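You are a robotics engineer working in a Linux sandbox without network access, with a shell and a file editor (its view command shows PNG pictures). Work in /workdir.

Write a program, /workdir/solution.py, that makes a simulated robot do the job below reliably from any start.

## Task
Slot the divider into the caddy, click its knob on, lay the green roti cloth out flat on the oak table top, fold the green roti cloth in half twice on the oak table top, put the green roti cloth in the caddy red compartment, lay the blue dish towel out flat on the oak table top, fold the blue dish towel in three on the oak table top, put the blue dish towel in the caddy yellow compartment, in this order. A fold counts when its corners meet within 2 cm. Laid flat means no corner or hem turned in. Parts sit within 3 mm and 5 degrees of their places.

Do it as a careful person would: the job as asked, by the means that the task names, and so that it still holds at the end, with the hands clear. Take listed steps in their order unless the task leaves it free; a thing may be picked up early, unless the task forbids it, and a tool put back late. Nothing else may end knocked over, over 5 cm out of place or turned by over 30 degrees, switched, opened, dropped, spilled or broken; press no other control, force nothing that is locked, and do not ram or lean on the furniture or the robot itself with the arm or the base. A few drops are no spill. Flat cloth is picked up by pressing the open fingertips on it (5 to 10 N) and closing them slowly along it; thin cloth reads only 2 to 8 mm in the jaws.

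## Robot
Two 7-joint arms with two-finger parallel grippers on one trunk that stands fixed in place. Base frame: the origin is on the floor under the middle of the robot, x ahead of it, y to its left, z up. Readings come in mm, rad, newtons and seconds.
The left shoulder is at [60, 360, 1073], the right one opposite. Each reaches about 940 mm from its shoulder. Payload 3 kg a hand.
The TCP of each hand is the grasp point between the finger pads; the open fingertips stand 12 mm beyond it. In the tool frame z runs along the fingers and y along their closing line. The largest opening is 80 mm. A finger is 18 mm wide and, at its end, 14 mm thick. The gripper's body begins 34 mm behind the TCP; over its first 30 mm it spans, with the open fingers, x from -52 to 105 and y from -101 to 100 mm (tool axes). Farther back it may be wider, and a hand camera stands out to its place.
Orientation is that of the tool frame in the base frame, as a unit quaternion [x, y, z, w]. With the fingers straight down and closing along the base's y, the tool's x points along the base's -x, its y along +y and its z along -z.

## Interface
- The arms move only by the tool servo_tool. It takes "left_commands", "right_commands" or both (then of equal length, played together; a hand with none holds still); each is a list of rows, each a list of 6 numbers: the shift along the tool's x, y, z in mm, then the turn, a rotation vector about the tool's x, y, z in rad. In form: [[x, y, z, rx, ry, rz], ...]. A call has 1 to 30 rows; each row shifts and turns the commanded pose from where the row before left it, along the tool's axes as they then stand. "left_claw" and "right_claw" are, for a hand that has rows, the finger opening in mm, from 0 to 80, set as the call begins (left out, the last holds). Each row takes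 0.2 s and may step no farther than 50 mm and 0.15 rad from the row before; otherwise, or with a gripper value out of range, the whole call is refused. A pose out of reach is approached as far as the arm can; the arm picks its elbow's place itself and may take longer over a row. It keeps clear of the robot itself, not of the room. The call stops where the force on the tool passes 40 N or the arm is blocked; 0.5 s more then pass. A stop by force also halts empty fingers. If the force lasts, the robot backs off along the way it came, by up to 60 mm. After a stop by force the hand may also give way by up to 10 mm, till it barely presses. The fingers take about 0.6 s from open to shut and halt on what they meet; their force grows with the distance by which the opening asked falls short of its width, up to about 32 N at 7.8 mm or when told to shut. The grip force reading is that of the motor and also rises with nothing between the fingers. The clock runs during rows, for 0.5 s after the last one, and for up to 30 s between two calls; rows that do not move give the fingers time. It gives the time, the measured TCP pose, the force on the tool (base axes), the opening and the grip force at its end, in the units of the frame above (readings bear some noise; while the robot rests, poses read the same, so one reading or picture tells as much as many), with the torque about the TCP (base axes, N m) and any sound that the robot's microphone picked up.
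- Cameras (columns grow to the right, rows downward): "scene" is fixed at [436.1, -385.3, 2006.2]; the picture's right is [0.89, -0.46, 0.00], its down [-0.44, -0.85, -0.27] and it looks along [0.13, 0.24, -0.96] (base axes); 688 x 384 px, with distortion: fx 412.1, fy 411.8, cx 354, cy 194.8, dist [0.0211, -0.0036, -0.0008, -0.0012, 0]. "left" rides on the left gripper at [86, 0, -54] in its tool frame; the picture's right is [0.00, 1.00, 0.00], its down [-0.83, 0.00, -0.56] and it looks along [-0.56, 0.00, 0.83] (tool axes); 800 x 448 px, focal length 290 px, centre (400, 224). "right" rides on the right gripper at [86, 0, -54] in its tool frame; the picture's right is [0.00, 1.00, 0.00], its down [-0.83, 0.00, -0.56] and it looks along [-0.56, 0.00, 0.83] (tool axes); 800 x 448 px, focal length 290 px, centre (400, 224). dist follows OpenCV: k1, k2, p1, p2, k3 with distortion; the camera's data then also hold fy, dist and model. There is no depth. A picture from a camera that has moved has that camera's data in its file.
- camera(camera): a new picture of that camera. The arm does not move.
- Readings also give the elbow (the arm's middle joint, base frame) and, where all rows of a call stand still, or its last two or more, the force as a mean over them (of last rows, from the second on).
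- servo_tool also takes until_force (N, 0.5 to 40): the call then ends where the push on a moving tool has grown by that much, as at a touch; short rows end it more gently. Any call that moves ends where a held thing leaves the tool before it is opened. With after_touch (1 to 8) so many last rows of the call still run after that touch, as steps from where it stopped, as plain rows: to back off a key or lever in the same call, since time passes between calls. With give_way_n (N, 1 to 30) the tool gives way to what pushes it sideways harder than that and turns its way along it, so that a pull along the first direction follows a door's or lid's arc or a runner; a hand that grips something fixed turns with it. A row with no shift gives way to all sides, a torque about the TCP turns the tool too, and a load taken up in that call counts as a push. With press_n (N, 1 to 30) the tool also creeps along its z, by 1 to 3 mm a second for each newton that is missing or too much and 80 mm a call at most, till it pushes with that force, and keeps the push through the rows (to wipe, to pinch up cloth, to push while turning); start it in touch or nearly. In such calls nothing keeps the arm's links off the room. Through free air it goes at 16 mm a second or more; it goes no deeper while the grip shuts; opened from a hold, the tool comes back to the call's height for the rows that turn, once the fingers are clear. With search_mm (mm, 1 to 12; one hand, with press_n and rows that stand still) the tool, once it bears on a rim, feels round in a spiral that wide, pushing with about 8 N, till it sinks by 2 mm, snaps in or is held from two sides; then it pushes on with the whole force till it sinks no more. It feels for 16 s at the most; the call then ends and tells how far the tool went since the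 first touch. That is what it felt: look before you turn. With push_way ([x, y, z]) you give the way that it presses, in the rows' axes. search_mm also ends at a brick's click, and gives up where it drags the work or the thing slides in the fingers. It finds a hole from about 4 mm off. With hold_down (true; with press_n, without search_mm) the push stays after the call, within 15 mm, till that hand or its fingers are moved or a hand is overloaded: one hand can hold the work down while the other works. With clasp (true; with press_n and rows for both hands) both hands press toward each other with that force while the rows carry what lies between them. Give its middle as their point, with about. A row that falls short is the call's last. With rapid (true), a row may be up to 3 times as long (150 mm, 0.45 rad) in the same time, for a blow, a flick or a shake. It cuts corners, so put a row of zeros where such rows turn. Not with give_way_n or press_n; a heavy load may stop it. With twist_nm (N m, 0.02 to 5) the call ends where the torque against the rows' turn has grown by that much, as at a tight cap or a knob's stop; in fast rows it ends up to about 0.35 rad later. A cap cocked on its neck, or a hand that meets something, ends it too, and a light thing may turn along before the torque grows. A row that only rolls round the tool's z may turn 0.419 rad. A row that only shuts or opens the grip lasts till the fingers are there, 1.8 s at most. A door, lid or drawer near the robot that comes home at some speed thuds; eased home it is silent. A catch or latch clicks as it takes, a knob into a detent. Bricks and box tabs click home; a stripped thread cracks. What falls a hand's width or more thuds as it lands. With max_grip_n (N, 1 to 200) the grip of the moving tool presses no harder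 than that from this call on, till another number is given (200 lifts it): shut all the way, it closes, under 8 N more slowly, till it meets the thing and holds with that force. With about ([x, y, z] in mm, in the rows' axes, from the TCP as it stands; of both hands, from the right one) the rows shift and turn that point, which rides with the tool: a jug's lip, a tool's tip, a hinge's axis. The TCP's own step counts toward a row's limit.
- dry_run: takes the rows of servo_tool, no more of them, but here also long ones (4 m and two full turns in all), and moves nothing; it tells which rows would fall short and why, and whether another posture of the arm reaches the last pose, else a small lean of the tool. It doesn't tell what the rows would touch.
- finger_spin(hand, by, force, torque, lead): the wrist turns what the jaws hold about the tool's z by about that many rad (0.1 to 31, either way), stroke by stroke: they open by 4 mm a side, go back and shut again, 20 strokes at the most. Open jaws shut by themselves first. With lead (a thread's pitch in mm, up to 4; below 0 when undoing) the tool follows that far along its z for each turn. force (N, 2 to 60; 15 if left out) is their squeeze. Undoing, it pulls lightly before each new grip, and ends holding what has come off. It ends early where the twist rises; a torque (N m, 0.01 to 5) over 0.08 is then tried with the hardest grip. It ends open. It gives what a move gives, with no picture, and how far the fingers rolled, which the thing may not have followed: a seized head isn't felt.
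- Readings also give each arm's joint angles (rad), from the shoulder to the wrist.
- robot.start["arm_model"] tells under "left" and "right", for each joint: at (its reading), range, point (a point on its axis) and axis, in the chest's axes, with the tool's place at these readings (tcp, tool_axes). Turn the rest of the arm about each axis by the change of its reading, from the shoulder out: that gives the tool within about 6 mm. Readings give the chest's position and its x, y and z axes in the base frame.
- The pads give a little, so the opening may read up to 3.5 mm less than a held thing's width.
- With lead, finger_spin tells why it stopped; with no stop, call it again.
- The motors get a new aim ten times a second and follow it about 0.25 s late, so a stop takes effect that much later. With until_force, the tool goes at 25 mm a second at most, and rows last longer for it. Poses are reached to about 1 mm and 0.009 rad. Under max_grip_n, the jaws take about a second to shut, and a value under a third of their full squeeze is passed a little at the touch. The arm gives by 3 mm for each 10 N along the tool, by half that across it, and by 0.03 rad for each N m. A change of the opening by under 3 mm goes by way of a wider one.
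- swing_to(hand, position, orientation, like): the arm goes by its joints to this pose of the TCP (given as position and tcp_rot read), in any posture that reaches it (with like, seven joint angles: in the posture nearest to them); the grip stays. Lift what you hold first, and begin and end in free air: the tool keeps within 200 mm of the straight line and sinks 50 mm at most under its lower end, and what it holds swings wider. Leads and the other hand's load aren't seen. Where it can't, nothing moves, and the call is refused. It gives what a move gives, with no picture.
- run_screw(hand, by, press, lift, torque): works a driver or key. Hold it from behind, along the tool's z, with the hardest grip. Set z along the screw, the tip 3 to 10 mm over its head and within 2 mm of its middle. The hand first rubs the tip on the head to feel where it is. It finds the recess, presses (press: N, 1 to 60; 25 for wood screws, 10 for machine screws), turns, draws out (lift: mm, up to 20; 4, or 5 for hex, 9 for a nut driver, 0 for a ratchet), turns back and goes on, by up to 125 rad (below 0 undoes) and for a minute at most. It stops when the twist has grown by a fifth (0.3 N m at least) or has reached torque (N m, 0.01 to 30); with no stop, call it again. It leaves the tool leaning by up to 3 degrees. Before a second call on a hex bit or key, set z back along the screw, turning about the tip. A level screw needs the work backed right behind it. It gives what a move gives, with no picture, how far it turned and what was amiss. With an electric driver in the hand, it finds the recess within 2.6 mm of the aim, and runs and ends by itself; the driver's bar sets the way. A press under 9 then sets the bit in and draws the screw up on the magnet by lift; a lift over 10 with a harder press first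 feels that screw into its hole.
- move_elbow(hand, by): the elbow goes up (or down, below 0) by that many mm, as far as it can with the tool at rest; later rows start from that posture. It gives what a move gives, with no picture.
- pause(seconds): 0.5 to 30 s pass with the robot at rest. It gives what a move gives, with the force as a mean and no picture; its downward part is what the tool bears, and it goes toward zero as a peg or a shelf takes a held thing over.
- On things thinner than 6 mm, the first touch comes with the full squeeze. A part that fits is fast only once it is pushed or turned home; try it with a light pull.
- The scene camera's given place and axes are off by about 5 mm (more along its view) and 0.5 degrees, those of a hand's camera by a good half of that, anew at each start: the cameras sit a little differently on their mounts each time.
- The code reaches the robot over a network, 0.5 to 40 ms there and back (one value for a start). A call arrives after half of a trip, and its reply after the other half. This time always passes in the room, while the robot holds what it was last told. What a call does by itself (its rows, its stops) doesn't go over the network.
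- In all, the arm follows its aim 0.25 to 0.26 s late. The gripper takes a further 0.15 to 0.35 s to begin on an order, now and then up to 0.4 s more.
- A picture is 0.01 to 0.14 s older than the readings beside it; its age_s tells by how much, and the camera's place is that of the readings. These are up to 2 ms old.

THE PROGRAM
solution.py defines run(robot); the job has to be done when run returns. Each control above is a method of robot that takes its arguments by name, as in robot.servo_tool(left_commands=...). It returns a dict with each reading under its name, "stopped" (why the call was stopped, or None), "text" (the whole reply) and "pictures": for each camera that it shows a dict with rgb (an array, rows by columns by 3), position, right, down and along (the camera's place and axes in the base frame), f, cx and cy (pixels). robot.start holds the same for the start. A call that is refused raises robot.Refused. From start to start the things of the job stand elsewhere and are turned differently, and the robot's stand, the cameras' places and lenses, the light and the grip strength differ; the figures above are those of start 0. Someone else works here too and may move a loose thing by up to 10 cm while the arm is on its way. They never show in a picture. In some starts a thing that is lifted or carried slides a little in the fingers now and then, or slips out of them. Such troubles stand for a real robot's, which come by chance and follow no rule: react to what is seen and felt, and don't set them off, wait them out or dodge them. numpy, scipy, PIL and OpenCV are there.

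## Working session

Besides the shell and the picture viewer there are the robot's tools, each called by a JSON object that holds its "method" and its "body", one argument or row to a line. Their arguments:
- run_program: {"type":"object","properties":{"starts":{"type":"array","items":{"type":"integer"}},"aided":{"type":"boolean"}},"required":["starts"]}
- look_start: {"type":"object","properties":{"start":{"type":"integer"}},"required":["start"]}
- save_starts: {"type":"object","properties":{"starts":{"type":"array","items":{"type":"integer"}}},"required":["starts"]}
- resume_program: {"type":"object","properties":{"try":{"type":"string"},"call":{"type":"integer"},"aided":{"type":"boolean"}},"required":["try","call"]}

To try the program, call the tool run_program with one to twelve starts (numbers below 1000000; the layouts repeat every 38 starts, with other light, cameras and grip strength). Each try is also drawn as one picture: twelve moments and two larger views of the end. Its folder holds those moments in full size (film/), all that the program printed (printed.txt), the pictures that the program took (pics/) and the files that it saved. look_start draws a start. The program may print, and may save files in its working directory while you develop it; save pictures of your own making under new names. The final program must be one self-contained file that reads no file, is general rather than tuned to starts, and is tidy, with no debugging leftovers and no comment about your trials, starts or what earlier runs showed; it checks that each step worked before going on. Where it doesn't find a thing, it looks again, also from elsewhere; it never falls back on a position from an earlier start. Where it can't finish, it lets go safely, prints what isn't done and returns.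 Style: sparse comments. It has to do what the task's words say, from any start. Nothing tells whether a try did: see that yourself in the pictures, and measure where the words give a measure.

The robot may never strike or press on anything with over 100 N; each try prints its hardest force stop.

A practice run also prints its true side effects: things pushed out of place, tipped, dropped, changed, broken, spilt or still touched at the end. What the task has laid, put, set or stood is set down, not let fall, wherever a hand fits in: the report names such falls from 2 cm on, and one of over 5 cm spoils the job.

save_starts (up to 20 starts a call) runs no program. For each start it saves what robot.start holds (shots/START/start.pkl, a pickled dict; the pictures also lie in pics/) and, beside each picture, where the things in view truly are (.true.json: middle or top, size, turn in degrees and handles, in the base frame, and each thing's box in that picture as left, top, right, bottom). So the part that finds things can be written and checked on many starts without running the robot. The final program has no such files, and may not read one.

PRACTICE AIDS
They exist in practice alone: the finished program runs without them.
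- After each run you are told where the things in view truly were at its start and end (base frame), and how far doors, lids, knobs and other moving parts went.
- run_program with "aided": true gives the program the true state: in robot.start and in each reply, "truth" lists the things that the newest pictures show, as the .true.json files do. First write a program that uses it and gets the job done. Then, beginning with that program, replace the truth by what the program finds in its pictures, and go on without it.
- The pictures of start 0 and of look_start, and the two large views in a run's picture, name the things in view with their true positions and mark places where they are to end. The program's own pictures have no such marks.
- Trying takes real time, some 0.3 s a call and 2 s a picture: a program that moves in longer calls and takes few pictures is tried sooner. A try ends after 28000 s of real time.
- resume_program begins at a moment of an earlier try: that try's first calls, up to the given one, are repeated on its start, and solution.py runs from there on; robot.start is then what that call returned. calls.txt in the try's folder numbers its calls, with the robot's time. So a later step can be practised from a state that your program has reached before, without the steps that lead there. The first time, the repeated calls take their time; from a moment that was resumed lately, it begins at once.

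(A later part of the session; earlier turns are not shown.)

{"method": "run_program", "body": {
  "starts": [321,322,323,324,325,326,327,328]
}}

```text
start 321: the program ran to its end; ended at 656 s after 334 calls; force stops 0; side effects: none; picture: runs/046_start321/film.png
truly, at the start (base frame, mm): caddy divider middle [786.0, -174.0, 767.0], turned 3.0 degrees; divider knob middle [615.0, -4.0, 742.0], turned -2.0 degrees; green roti cloth middle [463.0, 393.0, 747.0]; oak table top top [680.0, 50.0, 730.0], turned -90.0 degrees; caddy red compartment top [530.0, -367.0, 736.0], turned -90.0 degrees; blue dish towel middle [723.0, 280.0, 748.0]; caddy yellow compartment top [530.0, -180.0, 736.0], turned -90.0 degrees; linen caddy middle [530.0, -278.0, 755.0], turned -90.0 degrees; divider holder middle [786.0, -174.0, 741.0], turned -87.0 degrees
truly, at the end (base frame, mm): caddy divider middle [530.0, -270.0, 767.0], turned -90.0 degrees; divider knob middle [530.0, -270.0, 799.0], turned -35.0 degrees; green roti cloth middle [468.0, 197.0, 740.0]; oak table top top [680.0, 50.0, 730.0], turned -90.0 degrees; caddy red compartment top [530.0, -367.0, 736.0], turned -90.0 degrees; blue dish towel middle [647.0, 538.0, 741.0]; caddy yellow compartment top [530.0, -180.0, 736.0], turned -90.0 degrees; linen caddy middle [530.0, -278.0, 755.0], turned -90.0 degrees; chilli cup middle [540.0, 725.0, 753.0], turned -90.0 degrees; turmeric cup middle [625.0, 725.0, 753.0], turned -90.0 degrees; saffron cup middle [710.0, 725.0, 753.0], turned -90.0 degrees; nigella cup middle [540.0, 805.0, 753.0], turned -90.0 degrees
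onel onel | 31 skew | 34 hem | 81 d14 g16 s9 hemX relax | 83 d9 g11 s5 BRUSH | 83 d6 g5 s5 <C> w 3.0 3.0 [ 303 135 284 132 d8 s0 ] REDO its corners do not meet t300
| 39 onel | 24 onel | 36 next | 56 hem | 73 d15 g15 s55 hem | 75 d11 g15 s57 hem | 83 d25 g34 s6 TROUBLE stopped in row 17 (left hand): the arm was blocked (arm near the other arm); the commanded pose is now the measured one | 77 d9 g10 s19 BRUSH | 78 d8 g8 s17 hem | 80 d10 g11 s12 nextX | 27 onel CAP

start 322: the program ran to its end; ended at 600 s after 318 calls; force stops 0; side effects: none; picture: runs/046_start322/film.png
truly, at the start (base frame, mm): caddy divider middle [768.0, -88.0, 767.0], turned 10.0 degrees; divider knob middle [765.0, 128.0, 742.0], turned -86.0 degrees; green roti cloth middle [492.0, 385.0, 748.0]; oak table top top [680.0, 50.0, 730.0], turned -90.0 degrees; caddy red compartment top [530.0, -367.0, 736.0], turned -90.0 degrees; blue dish towel middle [803.0, 318.0, 748.0]; caddy yellow compartment top [530.0, -180.0, 736.0], turned -90.0 degrees; linen caddy middle [530.0, -278.0, 755.0], turned -90.0 degrees; divider holder middle [768.0, -88.0, 741.0], turned -80.0 degrees
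truly, at the end (base frame, mm): caddy divider middle [530.0, -269.0, 767.0], turned -90.0 degrees; divider knob middle [530.0, -269.0, 799.0], turned -124.0 degrees; green roti cloth middle [564.0, 167.0, 735.0]; oak table top top [680.0, 50.0, 730.0], turned -90.0 degrees; caddy red compartment top [530.0, -367.0, 736.0], turned -90.0 degrees; blue dish towel middle [714.0, 507.0, 744.0]; caddy yellow compartment top [530.0, -180.0, 736.0], turned -90.0 degrees; linen caddy middle [530.0, -278.0, 755.0], turned -90.0 degrees; saffron cup middle [710.0, 725.0, 753.0], turned -90.0 degrees
onel onel | 29 skew | 50 hem | 78 d23 g27 s29 hem | 83 d15 g21 s4 hemX | 85 d9 g11 s0 BRUSH | 85 d7 g8 s0 <C> w 2.4 2.6 relax [ 293 125 298 138 d7 s0 ] REDO its corners do not meet t366
| 39 onel | 21 next | 44 skew | 65 hem | 82 d13 g15 s7 hemX | 84 d9 g9 s2 <CF> w 2.6 2.3 [ 301 148 293 131 d7 s0 ] REDO its corners do not meet t590

start 323: the program ran to its end; ended at 138 s after 92 calls; force stops 0; side effects: none; picture: runs/046_start323/film.png
truly, at the start (base frame, mm): caddy divider middle [883.0, -230.0, 767.0], turned 27.0 degrees; divider knob middle [671.0, -124.0, 742.0], turned 180.0 degrees; green roti cloth middle [496.0, 269.0, 746.0]; oak table top top [680.0, -50.0, 730.0], turned -90.0 degrees; caddy red compartment top [530.0, -467.0, 736.0], turned -90.0 degrees; blue dish towel middle [740.0, 157.0, 748.0]; caddy yellow compartment top [530.0, -280.0, 736.0], turned -90.0 degrees; linen caddy middle [530.0, -378.0, 755.0], turned -90.0 degrees
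truly, at the end (base frame, mm): caddy divider middle [529.0, -371.0, 767.0], turned -90.0 degrees; divider knob middle [529.0, -371.0, 799.0], turned 151.0 degrees; green roti cloth middle [484.0, 117.0, 742.0]; oak table top top [680.0, -50.0, 730.0], turned -90.0 degrees; caddy red compartment top [528.0, -468.0, 736.0], turned -90.0 degrees; blue dish towel middle [742.0, 160.0, 746.0]; caddy yellow compartment top [529.0, -281.0, 736.0], turned -90.0 degrees; linen caddy middle [528.0, -379.0, 755.0], turned -90.0 degrees; divider holder middle [886.0, -227.0, 741.0], turned -63.0 degrees
AGAIN onel onel Not done stopped in row 3 (left hand): the held thing left the tool; the commanded pose is now the measured one

start 324: the program ran to its end; ended at 642 s after 331 calls; force stops 0; side effects: roti cloth is still touched; picture: runs/046_start324/film.png
truly, at the start (base frame, mm): caddy divider middle [853.0, -250.0, 767.0], turned 21.0 degrees; divider knob middle [755.0, -48.0, 742.0], turned -9.0 degrees; green roti cloth middle [513.0, 357.0, 747.0]; oak table top top [680.0, -50.0, 730.0], turned -90.0 degrees; caddy red compartment top [530.0, -467.0, 736.0], turned -90.0 degrees; blue dish towel middle [762.0, 247.0, 747.0]; caddy yellow compartment top [530.0, -280.0, 736.0], turned -90.0 degrees; linen caddy middle [530.0, -378.0, 755.0], turned -90.0 degrees
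truly, at the end (base frame, mm): caddy divider middle [529.0, -369.0, 767.0], turned -90.0 degrees; divider knob middle [529.0, -369.0, 799.0], turned -34.0 degrees; green roti cloth middle [605.0, 82.0, 733.0]; oak table top top [680.0, -50.0, 730.0], turned -90.0 degrees; caddy red compartment top [530.0, -466.0, 736.0], turned -90.0 degrees; blue dish towel middle [706.0, 395.0, 743.0]; caddy yellow compartment top [530.0, -279.0, 736.0], turned -90.0 degrees; linen caddy middle [530.0, -377.0, 755.0], turned -90.0 degrees; chilli cup middle [540.0, 625.0, 753.0], turned -90.0 degrees; turmeric cup middle [625.0, 625.0, 753.0], turned -90.0 degrees
onel onel | 34 skew | 45 MISS hem | 44 hem | 71 hem | 84 d3 g2 s4 <H> w 1.8 1.9 (4 4 L289 o-15,-3 s-17) [ 295 139 293 147 d3 s0 ] w 10.3 7.9 MISS [ 295 145 289 145 ] w 3.6 2.7 [ 152 146 147 145 d3 s0 ] w 2.9 [ 151 148 147 146 d8 s0 ] t427
| 22 oner | 20 onel relax | 29 hem | 71 hem | 71 d22 g22 s57 hem | 82 d8 g10 s8 hemX | 81 d17 g24 s10 BRUSH CAP

start 325: the program ran to its end; ended at 699 s after 366 calls; force stops 0; side effects: none; picture: runs/046_start325/film.png
truly, at the start (base frame, mm): caddy divider middle [754.0, -296.0, 767.0], turned -4.0 degrees; divider knob middle [855.0, -189.0, 742.0], turned -3.0 degrees; green roti cloth middle [461.0, 388.0, 747.0]; oak table top top [680.0, -50.0, 730.0], turned -90.0 degrees; caddy red compartment top [530.0, -467.0, 736.0], turned -90.0 degrees; blue dish towel middle [787.0, 184.0, 749.0]; caddy yellow compartment top [530.0, -280.0, 736.0], turned -90.0 degrees; linen caddy middle [530.0, -378.0, 755.0], turned -90.0 degrees; divider holder middle [754.0, -296.0, 741.0], turned -94.0 degrees
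truly, at the end (base frame, mm): caddy divider middle [531.0, -369.0, 767.0], turned -90.0 degrees; divider knob middle [531.0, -369.0, 799.0], turned -15.0 degrees; green roti cloth middle [540.0, 20.0, 735.0]; oak table top top [680.0, -50.0, 730.0], turned -90.0 degrees; caddy red compartment top [530.0, -467.0, 736.0], turned -90.0 degrees; blue dish towel middle [657.0, 424.0, 738.0]; caddy yellow compartment top [530.0, -280.0, 736.0], turned -90.0 degrees; linen caddy middle [530.0, -377.0, 755.0], turned -90.0 degrees; chilli cup middle [540.0, 625.0, 753.0], turned -90.0 degrees; turmeric cup middle [625.0, 625.0, 753.0], turned -90.0 degrees; nigella cup middle [540.0, 705.0, 753.0], turned -90.0 degrees; saffron cup middle [710.0, 625.0, 753.0], turned -90.0 degrees; sumac cup middle [625.0, 705.0, 753.0], turned -90.0 degrees; divider holder middle [754.0, -296.0, 741.0], turned -94.0 degrees; cumin cup middle [710.0, 705.0, 753.0], turned -90.0 degrees; cardamom cup middle [540.0, 785.0, 753.0], turned -90.0 degrees
onel onel | 32 skew | 64 hem | 82 d8 g8 s19 hem | 84 d14 g13 s3 hemX | 84 d6 g3 s4 <C> w 2.6 2.1 [ 295 133 286 135 d5 s41 ] REDO its corners do not meet t316
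| 39 onel | 23 onel | 28 onel relax | 30 hem | 28 skew | 46 next | 48 hem | 81 d12 g12 s7 hemX | 82 d14 g14 s10 BRUSH | 83 d7 g8 s8 <CF> w 3.0 2.2 [ 289 152 293 151 d9 s21 ] w 3.5 2.7 [ 130 190 176 156 d22 s34 ] REDO its corners do not meet t690

start 326: the program ran to its end; ended at 699 s after 374 calls; force stops 0; side effects: none; picture: runs/046_start326/film.png
truly, at the start (base frame, mm): caddy divider middle [754.0, -245.0, 767.0], turned -3.0 degrees; divider knob middle [896.0, -83.0, 742.0], turned -88.0 degrees; green roti cloth middle [478.0, 306.0, 746.0]; oak table top top [680.0, -50.0, 730.0], turned -90.0 degrees; caddy red compartment top [530.0, -467.0, 736.0], turned -90.0 degrees; blue dish towel middle [807.0, 216.0, 749.0]; caddy yellow compartment top [530.0, -280.0, 736.0], turned -90.0 degrees; linen caddy middle [530.0, -378.0, 755.0], turned -90.0 degrees; divider holder middle [754.0, -245.0, 741.0], turned -93.0 degrees
truly, at the end (base frame, mm): caddy divider middle [530.0, -369.0, 767.0], turned -90.0 degrees; divider knob middle [530.0, -369.0, 799.0], turned -104.0 degrees; green roti cloth middle [565.0, 104.0, 734.0]; oak table top top [680.0, -50.0, 730.0], turned -90.0 degrees; caddy red compartment top [530.0, -467.0, 736.0], turned -90.0 degrees; blue dish towel middle [649.0, 390.0, 739.0]; caddy yellow compartment top [530.0, -280.0, 736.0], turned -90.0 degrees; linen caddy middle [530.0, -378.0, 755.0], turned -90.0 degrees; chilli cup middle [540.0, 625.0, 753.0], turned -90.0 degrees; turmeric cup middle [625.0, 625.0, 753.0], turned -90.0 degrees; saffron cup middle [710.0, 625.0, 753.0], turned -90.0 degrees; divider holder middle [754.0, -245.0, 741.0], turned -93.0 degrees
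relax onel onel | 28 skew | 34 hem | 51 next | 33 skew | 33 onel | 30 skew | 56 hem | 81 d10 g12 s10 hemX | 81 d11 g13 s10 BRUSH | 81 d9 g11 s11 hemX | 71 d11 g11 s47 hem | 82 d8 g10 s5 hemX | 84 d15 g17 s0 BRUSH | 85 d13 g14 s0 BRUSH | 85 d12 g12 s0 hemX | 80 d12 g12 s22 BRUSH <CF> w 2.2 9.9 MISS [ 285 290 261 285 ] w 2.4 1.7 [ 295 135 290 146 d10 s33 ] REDO its corners do not meet t691

start 327: the program ran to its end; ended at 577 s after 320 calls; force stops 3, the hardest at 40 N; side effects: none; picture: runs/046_start327/film.png
truly, at the start (base frame, mm): caddy divider middle [831.0, -304.0, 767.0], turned -7.0 degrees; divider knob middle [735.0, -22.0, 742.0], turned 3.0 degrees; green roti cloth middle [482.0, 319.0, 745.0]; oak table top top [680.0, -50.0, 730.0], turned -90.0 degrees; caddy red compartment top [530.0, -467.0, 736.0], turned -90.0 degrees; blue dish towel middle [827.0, 196.0, 749.0]; caddy yellow compartment top [530.0, -280.0, 736.0], turned -90.0 degrees; linen caddy middle [530.0, -378.0, 755.0], turned -90.0 degrees; divider holder middle [831.0, -304.0, 741.0], turned -97.0 degrees
truly, at the end (base frame, mm): caddy divider middle [529.0, -369.0, 767.0], turned -90.0 degrees; divider knob middle [529.0, -369.0, 799.0], turned -25.0 degrees; green roti cloth middle [483.0, -473.0, 741.0]; oak table top top [680.0, -50.0, 730.0], turned -90.0 degrees; caddy red compartment top [530.0, -467.0, 736.0], turned -90.0 degrees; blue dish towel middle [712.0, 442.0, 741.0]; caddy yellow compartment top [529.0, -280.0, 736.0], turned -90.0 degrees; linen caddy middle [530.0, -378.0, 755.0], turned -90.0 degrees; chilli cup middle [540.0, 625.0, 753.0], turned -90.0 degrees; turmeric cup middle [625.0, 625.0, 753.0],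 turned -90.0 degrees; saffron cup middle [710.0, 625.0, 753.0], turned -90.0 degrees; divider holder middle [831.0, -304.0, 741.0], turned -97.0 degrees
onel MISS onel MISS onel MISS onel MISS onel | 26 onel MISS | 27 onel | 39 next | 43 hem | 64 hem | 81 d3 g1 s9 hem | 82 d3 g3 s11 <H> w 2.0 1.9 (6 10 L284 o-20,-15 s-1) [ 293 146 294 144 d5 s0 ] w 2.4 10.8 MISS [ 295 147 289 143 ] w 2.0 6.3 MISS [ 298 142 279 146 ] w 2.1 3.0 [ 164 150 146 146 d10 s13 ] w 2.7 [ 157 156 142 146 d13 s18 ] t577

start 328: the program ran to its end; ended at 647 s after 335 calls; force stops 0; side effects: none; picture: runs/046_start328/film.png
truly, at the start (base frame, mm): caddy divider middle [840.0, -175.0, 767.0], turned -7.0 degrees; divider knob middle [590.0, -85.0, 742.0], turned 174.0 degrees; green roti cloth middle [465.0, 404.0, 747.0]; oak table top top [630.0, 0.0, 730.0], turned -90.0 degrees; caddy red compartment top [480.0, -417.0, 736.0], turned -90.0 degrees; blue dish towel middle [713.0, 325.0, 751.0]; linen caddy middle [480.0, -328.0, 755.0], turned -90.0 degrees; divider holder middle [840.0, -175.0, 741.0], turned -97.0 degrees
truly, at the end (base frame, mm): caddy divider middle [481.0, -320.0, 767.0], turned -90.0 degrees; divider knob middle [481.0, -320.0, 799.0], turned 101.0 degrees; green roti cloth middle [551.0, 133.0, 733.0]; oak table top top [630.0, 0.0, 730.0], turned -90.0 degrees; caddy red compartment top [480.0, -417.0, 736.0], turned -90.0 degrees; blue dish towel middle [635.0, 459.0, 737.0]; caddy yellow compartment top [480.0, -230.0, 736.0], turned -90.0 degrees; linen caddy middle [480.0, -327.0, 755.0], turned -90.0 degrees
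onel onel | 23 next | 60 hem | 83 d18 g22 s5 hemX | 83 d12 g15 s4 BRUSH | 84 d4 g5 s8 <C> w 3.0 2.2 relax [ 292 136 281 157 d13 s43 ] REDO its corners do not meet t303
| 41 onel | 23 onel | 33 MISS next | 32 next | 53 skew | 43 hem | 74 d35 g31 s47 hem | 80 d22 g27 s11 hemX | 82 d27 g27 s6 BRUSH | 83 d15 g21 s3 BRUSH | 84 d4 g4 s4 <H> w 2.0 2.6 (8 5 L286 o-12,-7 s-12) CAP
```

```bash
cd /workdir; python dev/gv.py a:p 300 'fold|again' 046_
```

```text
(no output)
```

View /workdir/view/a.png

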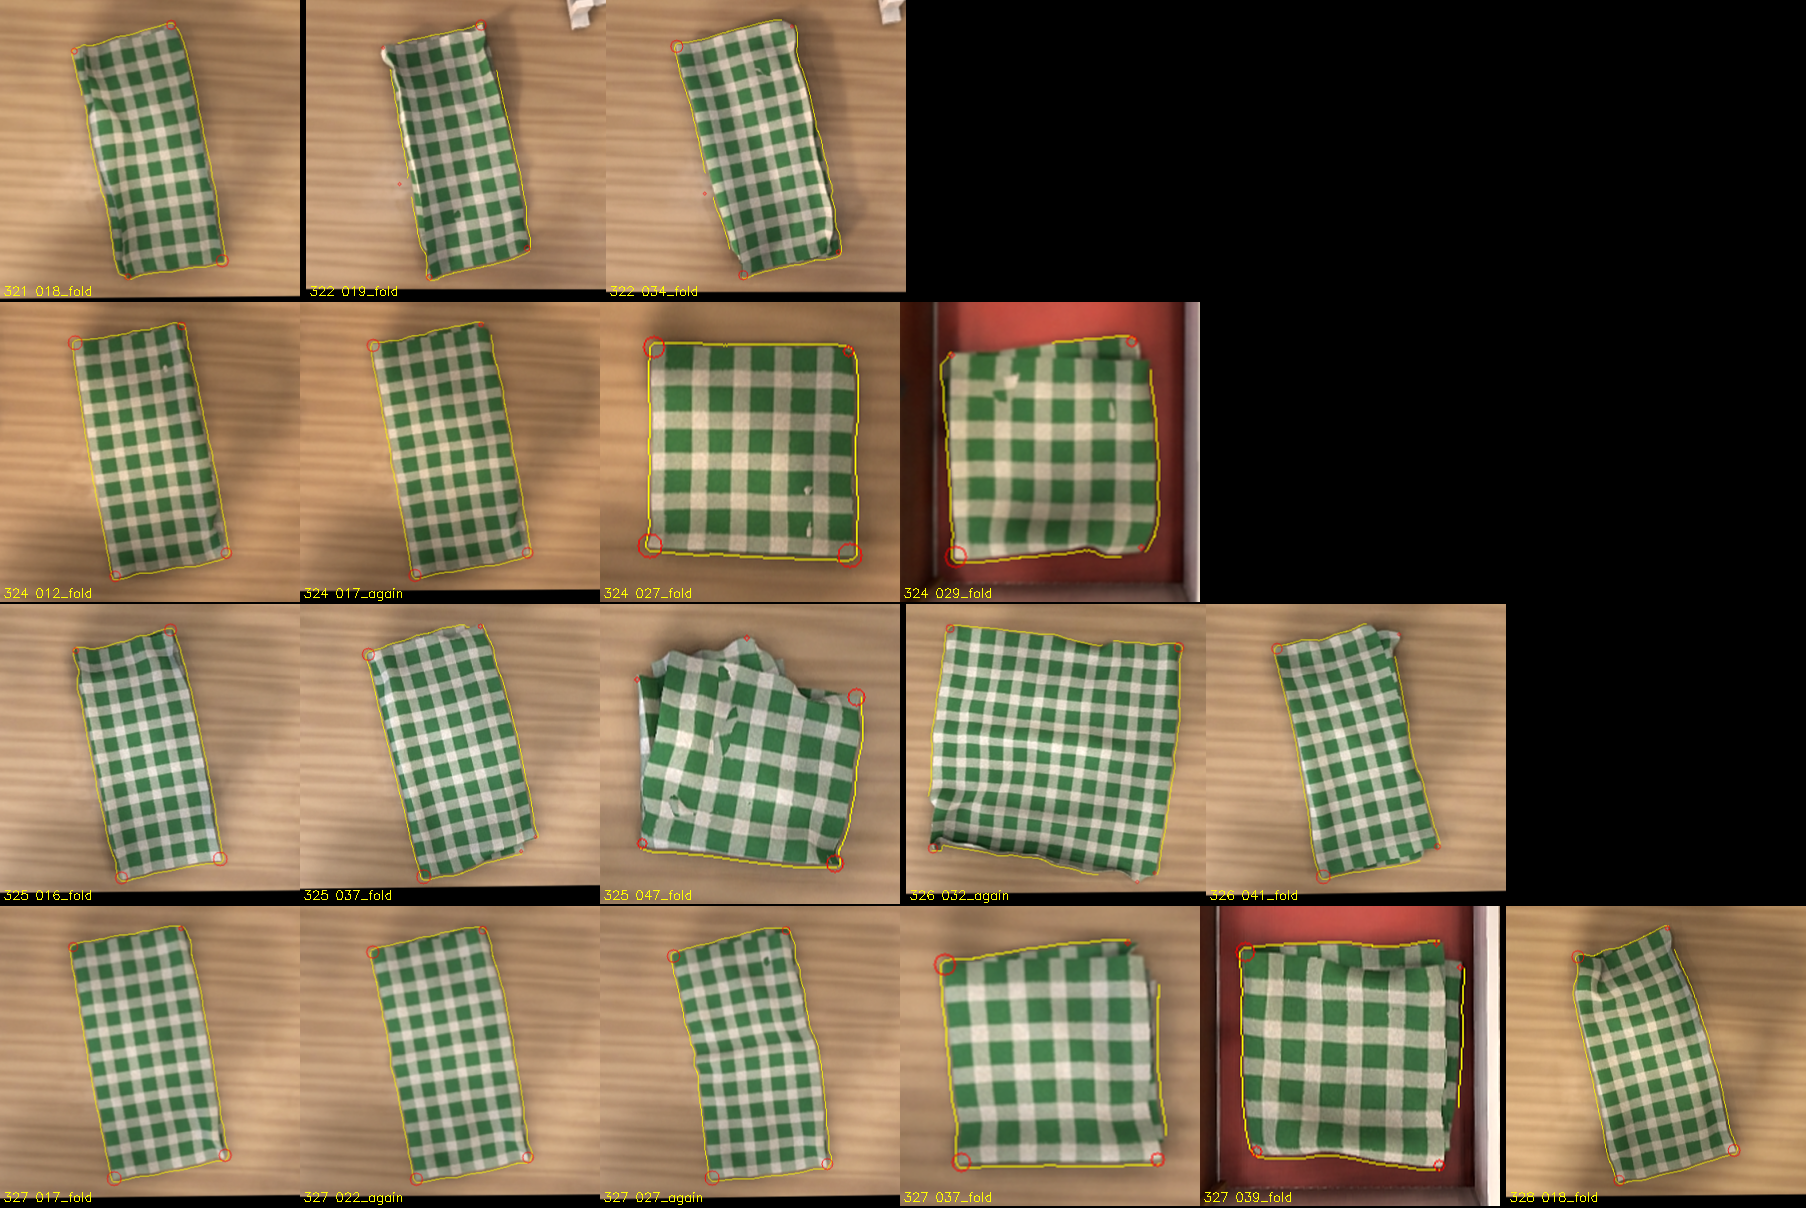

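```bash
cd /workdir && wc -l dev/p*.py && cat dev/p4_fold.py
```

```text
  280 dev/p0_core.py
  113 dev/p1_sheet.py
  198 dev/p1_solid.py
  324 dev/p2_rigid.py
  414 dev/p3_cloth.py
  262 dev/p4_fold.py
   34 dev/p5_main.py
 1625 total


class Folder(Linen):
    """What the folding and stowing of both cloths have in common."""
    done = slack = 0

    def roomy(self, poses):
        return all(self.bench.room(p + HAND @ R.T, hollow=True) > 3 for p, R in poses)

    def choose(self, plans, lean):
        """Of plans, each two points to pinch and a route from there, the first in reach: its grips, stops and sweep."""
        for ends, route in plans:
            for left, right in sorted((ends, ends[::-1]), key=lambda e: abs(wrap(heading(e[0] - e[1]) - 1.4))):
                centre, angle, span = (left + right) / 2, wrap(heading(left - right) - 1.5) + 1.5, norm(left - right)
                stops = -0.45 < angle < 3.4 and route(centre, angle)
                for first, splay in ((0, 0), (0, 0.12), (0, 0.22), (0.06, 0.12), (0.11, 0.22)) if stops else ():
                    grips = {h: self.grip(h, p, angle + math.pi * (h == 'left'), max(first, lean, splay_for(angle, span))) for h, p in zip(HANDS, (left, right))}
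                    sweep = partial(self.sweep, span, splay=max(splay, lean))
                    poses = sweep([(centre, angle, 0, 0)] + stops)
                    if (all(grips.values()) and self.roomy(pose for both in poses for pose in both.values())
                            and self.arms.can(above(grips, 110), above(grips, 0), *poses)):
                        log('lift', centre, angle * 57.3, span, first * 100, splay * 100, stops[-1][3])  #dbg
                        return grips, [(centre, angle, 0, 0)] + stops, sweep
                    log('no', all(grips.values()), self.roomy(pose for both in poses for pose in both.values()))  #dbg
        raise Trouble('it is out of reach')

    def lift(self, q, plans, openings, lean=0.0, **how):
        """Pinch with both hands, looking again after a miss; gives the stops to come and their sweep."""
        for opening in openings:
            grips, stops, sweep = self.choose(plans(q, opening), lean)
            self.peek = 1  #dbg
            if self.pinch(grips, opening, **how):
                self.peek = 0  #dbg
                return stops, sweep
            self.peek = 0  #dbg
            s = self.survey(370)
            q = s.quad()[0]
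            draw(s, 'again'); print('[', *np.int32(sides_of(q)), ']', end=' ')  #dbg
        raise Trouble('the pinch would not take')

    def tidy(self, s, size, under, over):
        """The corners of a folded cloth, whose outline tells by how much its plies miss each other."""
        q, dents = s.quad()
        print('[', *np.int32(sides_of(q)), 'd%d' % dents.max(), 's%d' % max(map(s.stagger, q)), ']', end=' ')  #dbg
        draw(s, 'fold')  #dbg
        excess = np.sort(sides_of(q)) - np.repeat(size, 2)
        if max(max(map(s.stagger, q)) / 2 - 11, dents.max() - 15, -excess.min() - under, excess.max() - over) > self.slack:
            if self.slack == TRIES - 1: print('BAD', end=' '); return q  #dbg
            raise Trouble('its corners do not meet')
        return q

    def bay(self, x=0.0, y=0.0):
        return self.bench.inside(x, np.mean(BAY[self.colour]) + y, 0)[:2]

    def look_into_bay(self):
        """A view of the compartment from above, and whether the caddy was found in it."""
        view = self.look_down('right', self.bay(0, -25), 300, 1.57)
        return view, self.bench.refit(view)

    def put_in(self, q):
        if not self.look_into_bay()[1]:
            self.bench.find_caddy()
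            self.look_into_bay()
        self.stow(q)
        self.last = self.bay()
        self.arms.move(self.arms.rise(150))
        self.arms.move({'left': PARK['left']})
        view, _ = self.look_into_bay()
        across = np.repeat(BAY[self.colour] + vec(2, -2), 2)
        fence = np.array([self.bench.inside(x * (HALF[0] - WALL - 2), y, 0)[:2] for x, y in zip((-1, 1, 1, -1), across)])
        s = Sheet(view, self.colour, np.maximum(self.bay() - 300, self.table - TABLE + 10), self.bay() + 300, TOP + FLOOR + 4, fence)
        if not s.area:
            raise Trouble('it is not in its compartment')
        q = self.tidy(s, PACKET[self.colour], 20, 19)
        closeups(self, q, 'in')  #dbg

    def put_away(self, heap):
        """Lay flat, fold and stow; whatever goes wrong on the way, start over."""
        for attempt in range(TRIES):
            self.done, self.slack = 0, attempt
            flat = self.flatten(heap or attempt > 0, attempt > 0)
            try:
                self.done = 1
                packet = self.fold(flat)
                self.done = 2
                self.put_in(packet)
                self.done = 3
                print('t%d' % self.arms.read['clock'])  #dbg
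                return
            except Trouble as e:
                print('REDO', e, 't%d' % self.arms.read['clock'])  #dbg
                self.recover()
                if attempt == TRIES - 1:
                    raise


class Roti(Folder):
    colour = 'green'

    def fold(self, q):
        self.mode = MODE(self); print('<' + self.mode + '>', end=' ')  #dbg
        if 'H' in self.mode: return self.quarter(self.halve_h(q))  #dbg
        return self.quarter(self.halve(q))

    def free_corner(self, h, hem, out, side):  #dbg
        """The corner of the half that has been laid down, and by how much its edges are out of true."""  #dbg
        fence = np.array([hem + x * out + y * side for x, y in ((-90, 0), (100, 0), (100, 230), (-90, 230))])  #dbg
        s = Sheet(self.arms.look(h), self.colour, hem - 260, hem + 260, TOP + 2, fence)  #dbg
        if not s.area:  #dbg
            return hem + 145 * side, math.inf  #dbg
        draw(s, 'free' + h[0], [hem + 145 * side])  #dbg
        q, dents = s.quad()  #dbg
        k = np.argmax(q @ (side - out))  #dbg
        skew = unit(q[k - 1] - q[k]) @ unit(q[(k + 1) % 4] - q[k])  #dbg
        return q[k], max(dents.max(), 55 * abs(skew)) + 20 * (not s.whole)  #dbg

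    def halve_h(self, q):  #dbg
        """Hang the cloth up by a hem, lay its lower half down, turn back and lay the held corners on the free ones."""  #dbg
        a, size, bearing, inset, opening = self.arms, SIZE[self.colour][0], 0.2, 14, 40  #dbg
        out, tab = perp(way(bearing)), inset + opening / 2  #dbg
        hang, fold = size - tab, size / 2 - tab  #dbg
        hem = vec(max(575, self.edge + 165), np.clip(self.border + 90, 50, 100))  #dbg

        def back(hem, angle):  #dbg
            arc = (-0.04, 1.05, 0), (0.29, 0.88, 0), (0.61, 0.58, 0.1), (0.83, 0.36, 0.25), (1, 0.22, 0.5)  #dbg
            return [(hem + (size / 2 - 2 - x * (fold - 1)) * perp(way(angle)), angle, z * fold, -tilt) for x, z, tilt in arc]  #dbg

        def route(drag, centre, angle):  #dbg
            inward = unit(q.mean(0) - centre)  #dbg
            if perp(way(angle)) @ inward < 0:  #dbg
                return None  #dbg
            up = [(centre + x * inward, angle, z, 0) for x, z in ((20, 70), (110, hang + 45))]  #dbg
            down = (-53 - drag, 45), (-53 - drag, 14), (72 - drag, -14), (72, -30), (177, -119)  #dbg
            return up + [(hem + x * out, bearing, hang + z, 0) for x, z in down] + back(hem, bearing)  #dbg
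        plans = lambda q, opening: [(crease(q, k - 1, 1 - inset / size, 22), partial(route, drag)) for drag in (100, 60, 20) for k in (1, 0, 3, 2)]  #dbg
        stops, sweep = self.lift(q, plans, (40, 40, 40))  #dbg
        a.move(*sweep(stops[:4]), step=32)  #dbg
        a.hold(HANDS, 4)  #dbg
        a.move(*sweep(stops[3:8]), step=32)  #dbg
        (left, flaw), (right, other) = (self.free_corner(h, hem, out, SIDE[h] * way(bearing)) for h in HANDS)  #dbg
        print('(%.0f %.0f L%d o%d,%d s%d)' % (flaw, other, norm(left - right), *(np.array([left, right]) - hem) @ out, ((left + right) / 2 - hem) @ way(bearing)), end=' ')  #dbg
        straight = max(flaw - 13, other - 13, abs(norm(left - right) - size) - 11) < self.slack  #dbg
        straight = straight or self.slack == TRIES - 1  #dbg
        rest = back((left + right) / 2, heading(left - right)) if straight else [(hem + 262 * out, bearing, 25, 0.5)]  #dbg
        a.play(a.route(sweep(stops[7:8] + rest), 24))  #dbg
        say(a, 'laid')  #dbg
        a.hold(HANDS, 2, claw=56)  #dbg
        self.last = hem + out * size / 4  #dbg
        if not straight:  #dbg
            raise Trouble('its lower half would not lie straight')  #dbg
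        q = self.tidy(self.survey(370), (144, 290), 14, 17)  #dbg
        closeups(self, q, 'half', [out])  #dbg
        return q  #dbg

    def double(self, q, lines, end, bearing, **how):
        """Lift the cloth by a middle line and lay it down dragging, so that the crease comes to lie at end."""
        a, ahead = self.arms, perp(way(bearing))

        def route(q, opening, centre, angle):
            hang = (SIZE[self.colour][0] - opening) / 2
            down = (250, hang + 35), (250, hang + 14), (120, hang - 20), (45, 30), (30, 14)
            if perp(way(angle)) @ (q.mean(0) - centre) > -1:
                return [(centre, angle, hang + 35, 0)] + [(end - x * ahead, bearing, z, 0) for x, z in down]
        plans = lambda q, opening: [(ends, partial(route, q, opening)) for ends in lines(q)]
        stops, sweep = self.lift(q, plans, (62, 50, 68), steps=SLOWLY[:5], **how)
        wide_spy(self, 'shut')  #dbg
        a.move(*sweep(stops[:3]), step=26)
        a.hold(HANDS, 3)
        spy(self, 'hang')  #dbg
        a.move(*sweep(stops[2:]), step=26)
        a.hold(HANDS, 3, claw=70)
        self.last = end - 72 * ahead

    def halve(self, q):
        """The lower ply is left a little longer, so that the fingers can bear on both plies for the next fold."""
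        end = vec(max(575, self.edge + 165), np.clip(self.border + 90, 50, 100)) + 145 * perp(way(0.2))
        self.double(q, lambda q: [crease(q, k, 0.514, 18) for k in (0, 2, 1, 3)], end, 0.2, thickest=5)
        return self.tidy(self.survey(370), (148, 290), 12, 14)

    def quarter(self, q):
        end = vec(max(450, self.edge + 45), self.border + 70)
        self.double(q, lambda q: [crease(q, int(sides_of(q)[1] > sides_of(q)[0]), 0.5, 6)], end, math.pi / 2, thickest=6, lean=0.1
                    * ('F' not in self.mode)  #dbg
                    )
        s = self.survey(280)
        closeups(self, s.quad()[0], 'quarter', [vec(-1, 0), perp(way(0.2))])  #dbg
        return self.tidy(s, PACKET[self.colour], 12, 19)

    def stowing(self, q, sense, facing, back, tilt):
        """The grip at the packet's last crease, the poses that bring it over its compartment and those that lay it in."""
        a, hang = self.arms, 95
        ahead, inward = sense * self.bench.caddy[1][:2, 0], perp(unit(q[0] - q[3]))
        p = (q[0] + q[3]) / 2 + 21 * inward
        yaw = heading(sense * ahead) + facing * math.pi / 2
        lifted = lambda t, height: a.stretched('right', over(p + t * hang * inward, height), tool(yaw + heading(-inward) - heading(ahead)))
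        inside = lambda x, height, lean: a.stretched('right', over(self.bay(sense * x), height), tool(yaw, lean, heading(ahead)))
        down = (-back, hang + 70, -0.3), (-back, hang + 20, -0.3), (-5, hang - 8, -0.2), (53, 46, tilt / 2), (73, 30, tilt)
        return lifted(0, 0), [lifted(0.55, 57), lifted(0.85, hang + 130), inside(-back, hang + 130, -0.3)], [inside(*stop) for stop in down]

    def stow(self, q):
        """Pinch all plies with the right hand and lay the packet into its compartment, dragging."""
        a = self.arms
        a.move(a.rise(), {'left': ASIDE['left'], 'right': PARK['right']})
        for back, tilt, sense, facing in itertools.product((120, 95, 60), (0.4, 0.2), (1, -1), (1, -1)):
            grip, carry, down = self.stowing(q, sense, facing, back, tilt)
            poses = [(grip[0] + 110 * UP, grip[1]), grip] + carry + down
            if (all(abs(a.roll('right', p, R)) < 2.7 and a.spare('right', p, R) > 0 for p, R in poses)
                    and self.roomy([grip] + [pose for pair in zip(down, down[1:]) for pose in a.line('right', *pair, 25)])
                    and a.can(*[{'right': pose} for pose in poses])):
                break
        else:
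            raise Trouble('its compartment is out of reach')
        log('stow', back, tilt, sense, facing)  #dbg
        self.peek = 1  #dbg
        if not self.pinch({'right': (grip[0][:2], grip[1])}, 60, SLOWLY, perp(unit(q[0] - q[3]))):
            raise Trouble('the pinch missed')
        self.peek = 0  #dbg
        a.move(*[{'right': pose} for pose in carry], step=28)
        a.hold(['right'], 3)
        a.move(*[{'right': pose} for pose in down], step=22)
        a.hold(['right'], 3, claw=56)


class Towel(Folder):
    colour = 'blue'

    def fold(self, q):
        """The crease one third along is carried over to the far hem, which leaves three plies."""
        def plans(q, opening):
            hem = (q[1] + q[2]) / 2

            def arc(c, angle):
                ahead, r = unit(hem - c), (norm(hem - c) + 7 - opening) / 2
                return [(c + ahead * r * (1 - math.cos(t)), angle, (r + 12) * math.sin(t) ** 0.9, 0)
                        for t in np.linspace(0, math.pi, 11)[1:-1]] + [(c + ahead * 2 * r, angle, 14, 0)]
            return [(crease(q, 0, 1 / 3, 18), arc)]
        stops, sweep = self.lift(q, plans, (60, 48, 66), steps=SLOWLY[:5], thickest=5.5)
        self.arms.move(*sweep(stops), step=26)
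        self.arms.hold(HANDS, 3, claw=66)
        self.last = (q[1] + q[2] + q.mean(0)) / 3
        q = self.tidy(self.survey(360), PACKET[self.colour], 16, 18)
        closeups(self, q, 'thirds')  #dbg
        return q

    def stow(self, q):
        """Pinch all plies at the near side, turn, and draw the packet in over the caddy's rim."""
        a, turned = self.arms, heading(self.bench.caddy[1][:, 0]) + math.pi

        def route(tilts, centre, angle):
            inward = unit(q.mean(0) - centre)
            down = (210, 185), (140, 115), (60, 88), (18, 67), (-19, 52), (-26, 38)
            up = [(centre + x * inward, angle, z, 0) for x, z in ((55, 55), (70, 185))]
            return perp(way(angle)) @ inward < 0 and up + [(self.bay(0, y), turned, z, tilts) for y, z in down]
        plans = lambda q, opening: [(crease(q, 0, 21 / sides_of(q)[0], sides_of(q)[3] / 2 - 104), partial(route, vec(*tilts)))
                           for tilts in ((0.35, 0.35), (0.35, 0.15), (0.2, 0.15), (0.2, 0))]
        stops, sweep = self.lift(q, plans, (60, 60), steps=SLOWLY, still=unit(q[1] + q[2] - q[0] - q[3]))
        a.move(*sweep(stops[:4]), step=28)
        a.hold(HANDS, 2)
        spy(self, 'hang')  #dbg
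        a.move(*sweep(stops[3:]), step=22)
        spy(self, 'down')  #dbg
        a.hold(HANDS, 3, claw=56)
```

```bash
cd /workdir && cat dev/p5_main.py && cat dev/build.sh dev/b.sh
```

```text
STEPS = ('slot the divider', 'click the knob on',
         'lay the roti cloth flat', 'fold the roti cloth', 'put the roti cloth into the red compartment',
         'lay the towel flat', 'fold the towel', 'put the towel into the yellow compartment')


def withdraw(arms):
    """Set down whatever is held, and take the hands up and away."""
    for h in HANDS:
        if GENTLY + 0.2 < arms.width(h) < 30:
            arms.play(arms.route([{h: (over(arms.aim[h][0], 12), arms.aim[h][1])}], 10), until_force=4)
            arms.hold([h], 3, claw=50)
    arms.play(arms.route([arms.rise(200)]))


def run(robot):
    arms = Arms(robot)
    bench, cloths, fitted = Bench(arms), [], 0
    try:
        bench.survey()
        for fit in (bench.slot_divider, bench.click_knob):
            fit()
            fitted += 1
        print('rigid t%d' % arms.read['clock'], end=' ')  #dbg
        roti, towel = cloths = Roti(bench), Towel(bench)
        roti.trawl_across(roti.survey())
        towel.set_aside()
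        roti.put_away(heap=False)
        towel.put_away(heap=True)
    except Capped: print('CAP')  #dbg
    except (Trouble, robot.Refused) as reason:
        print(f'Not done ({reason}):', '; '.join(STEPS[fitted + sum(cloth.done for cloth in cloths):]))
    withdraw(arms)
#!/bin/bash
# usage: [FINAL=1] build.sh part...
cd /workdir/dev
if [ -n "$FINAL" ]; then cat "$@" | grep -v '#dbg$' > ../solution.py; else cat "$@" > ../solution.py; fi
python -m py_compile ../solution.py && wc -l ../solution.py
#!/bin/bash
/workdir/dev/build.sh p0_core.py x_dbg.py x_id.py p1_solid.py p1_sheet.py p2_rigid.py p3_cloth.py p4_fold.py "$@"
```

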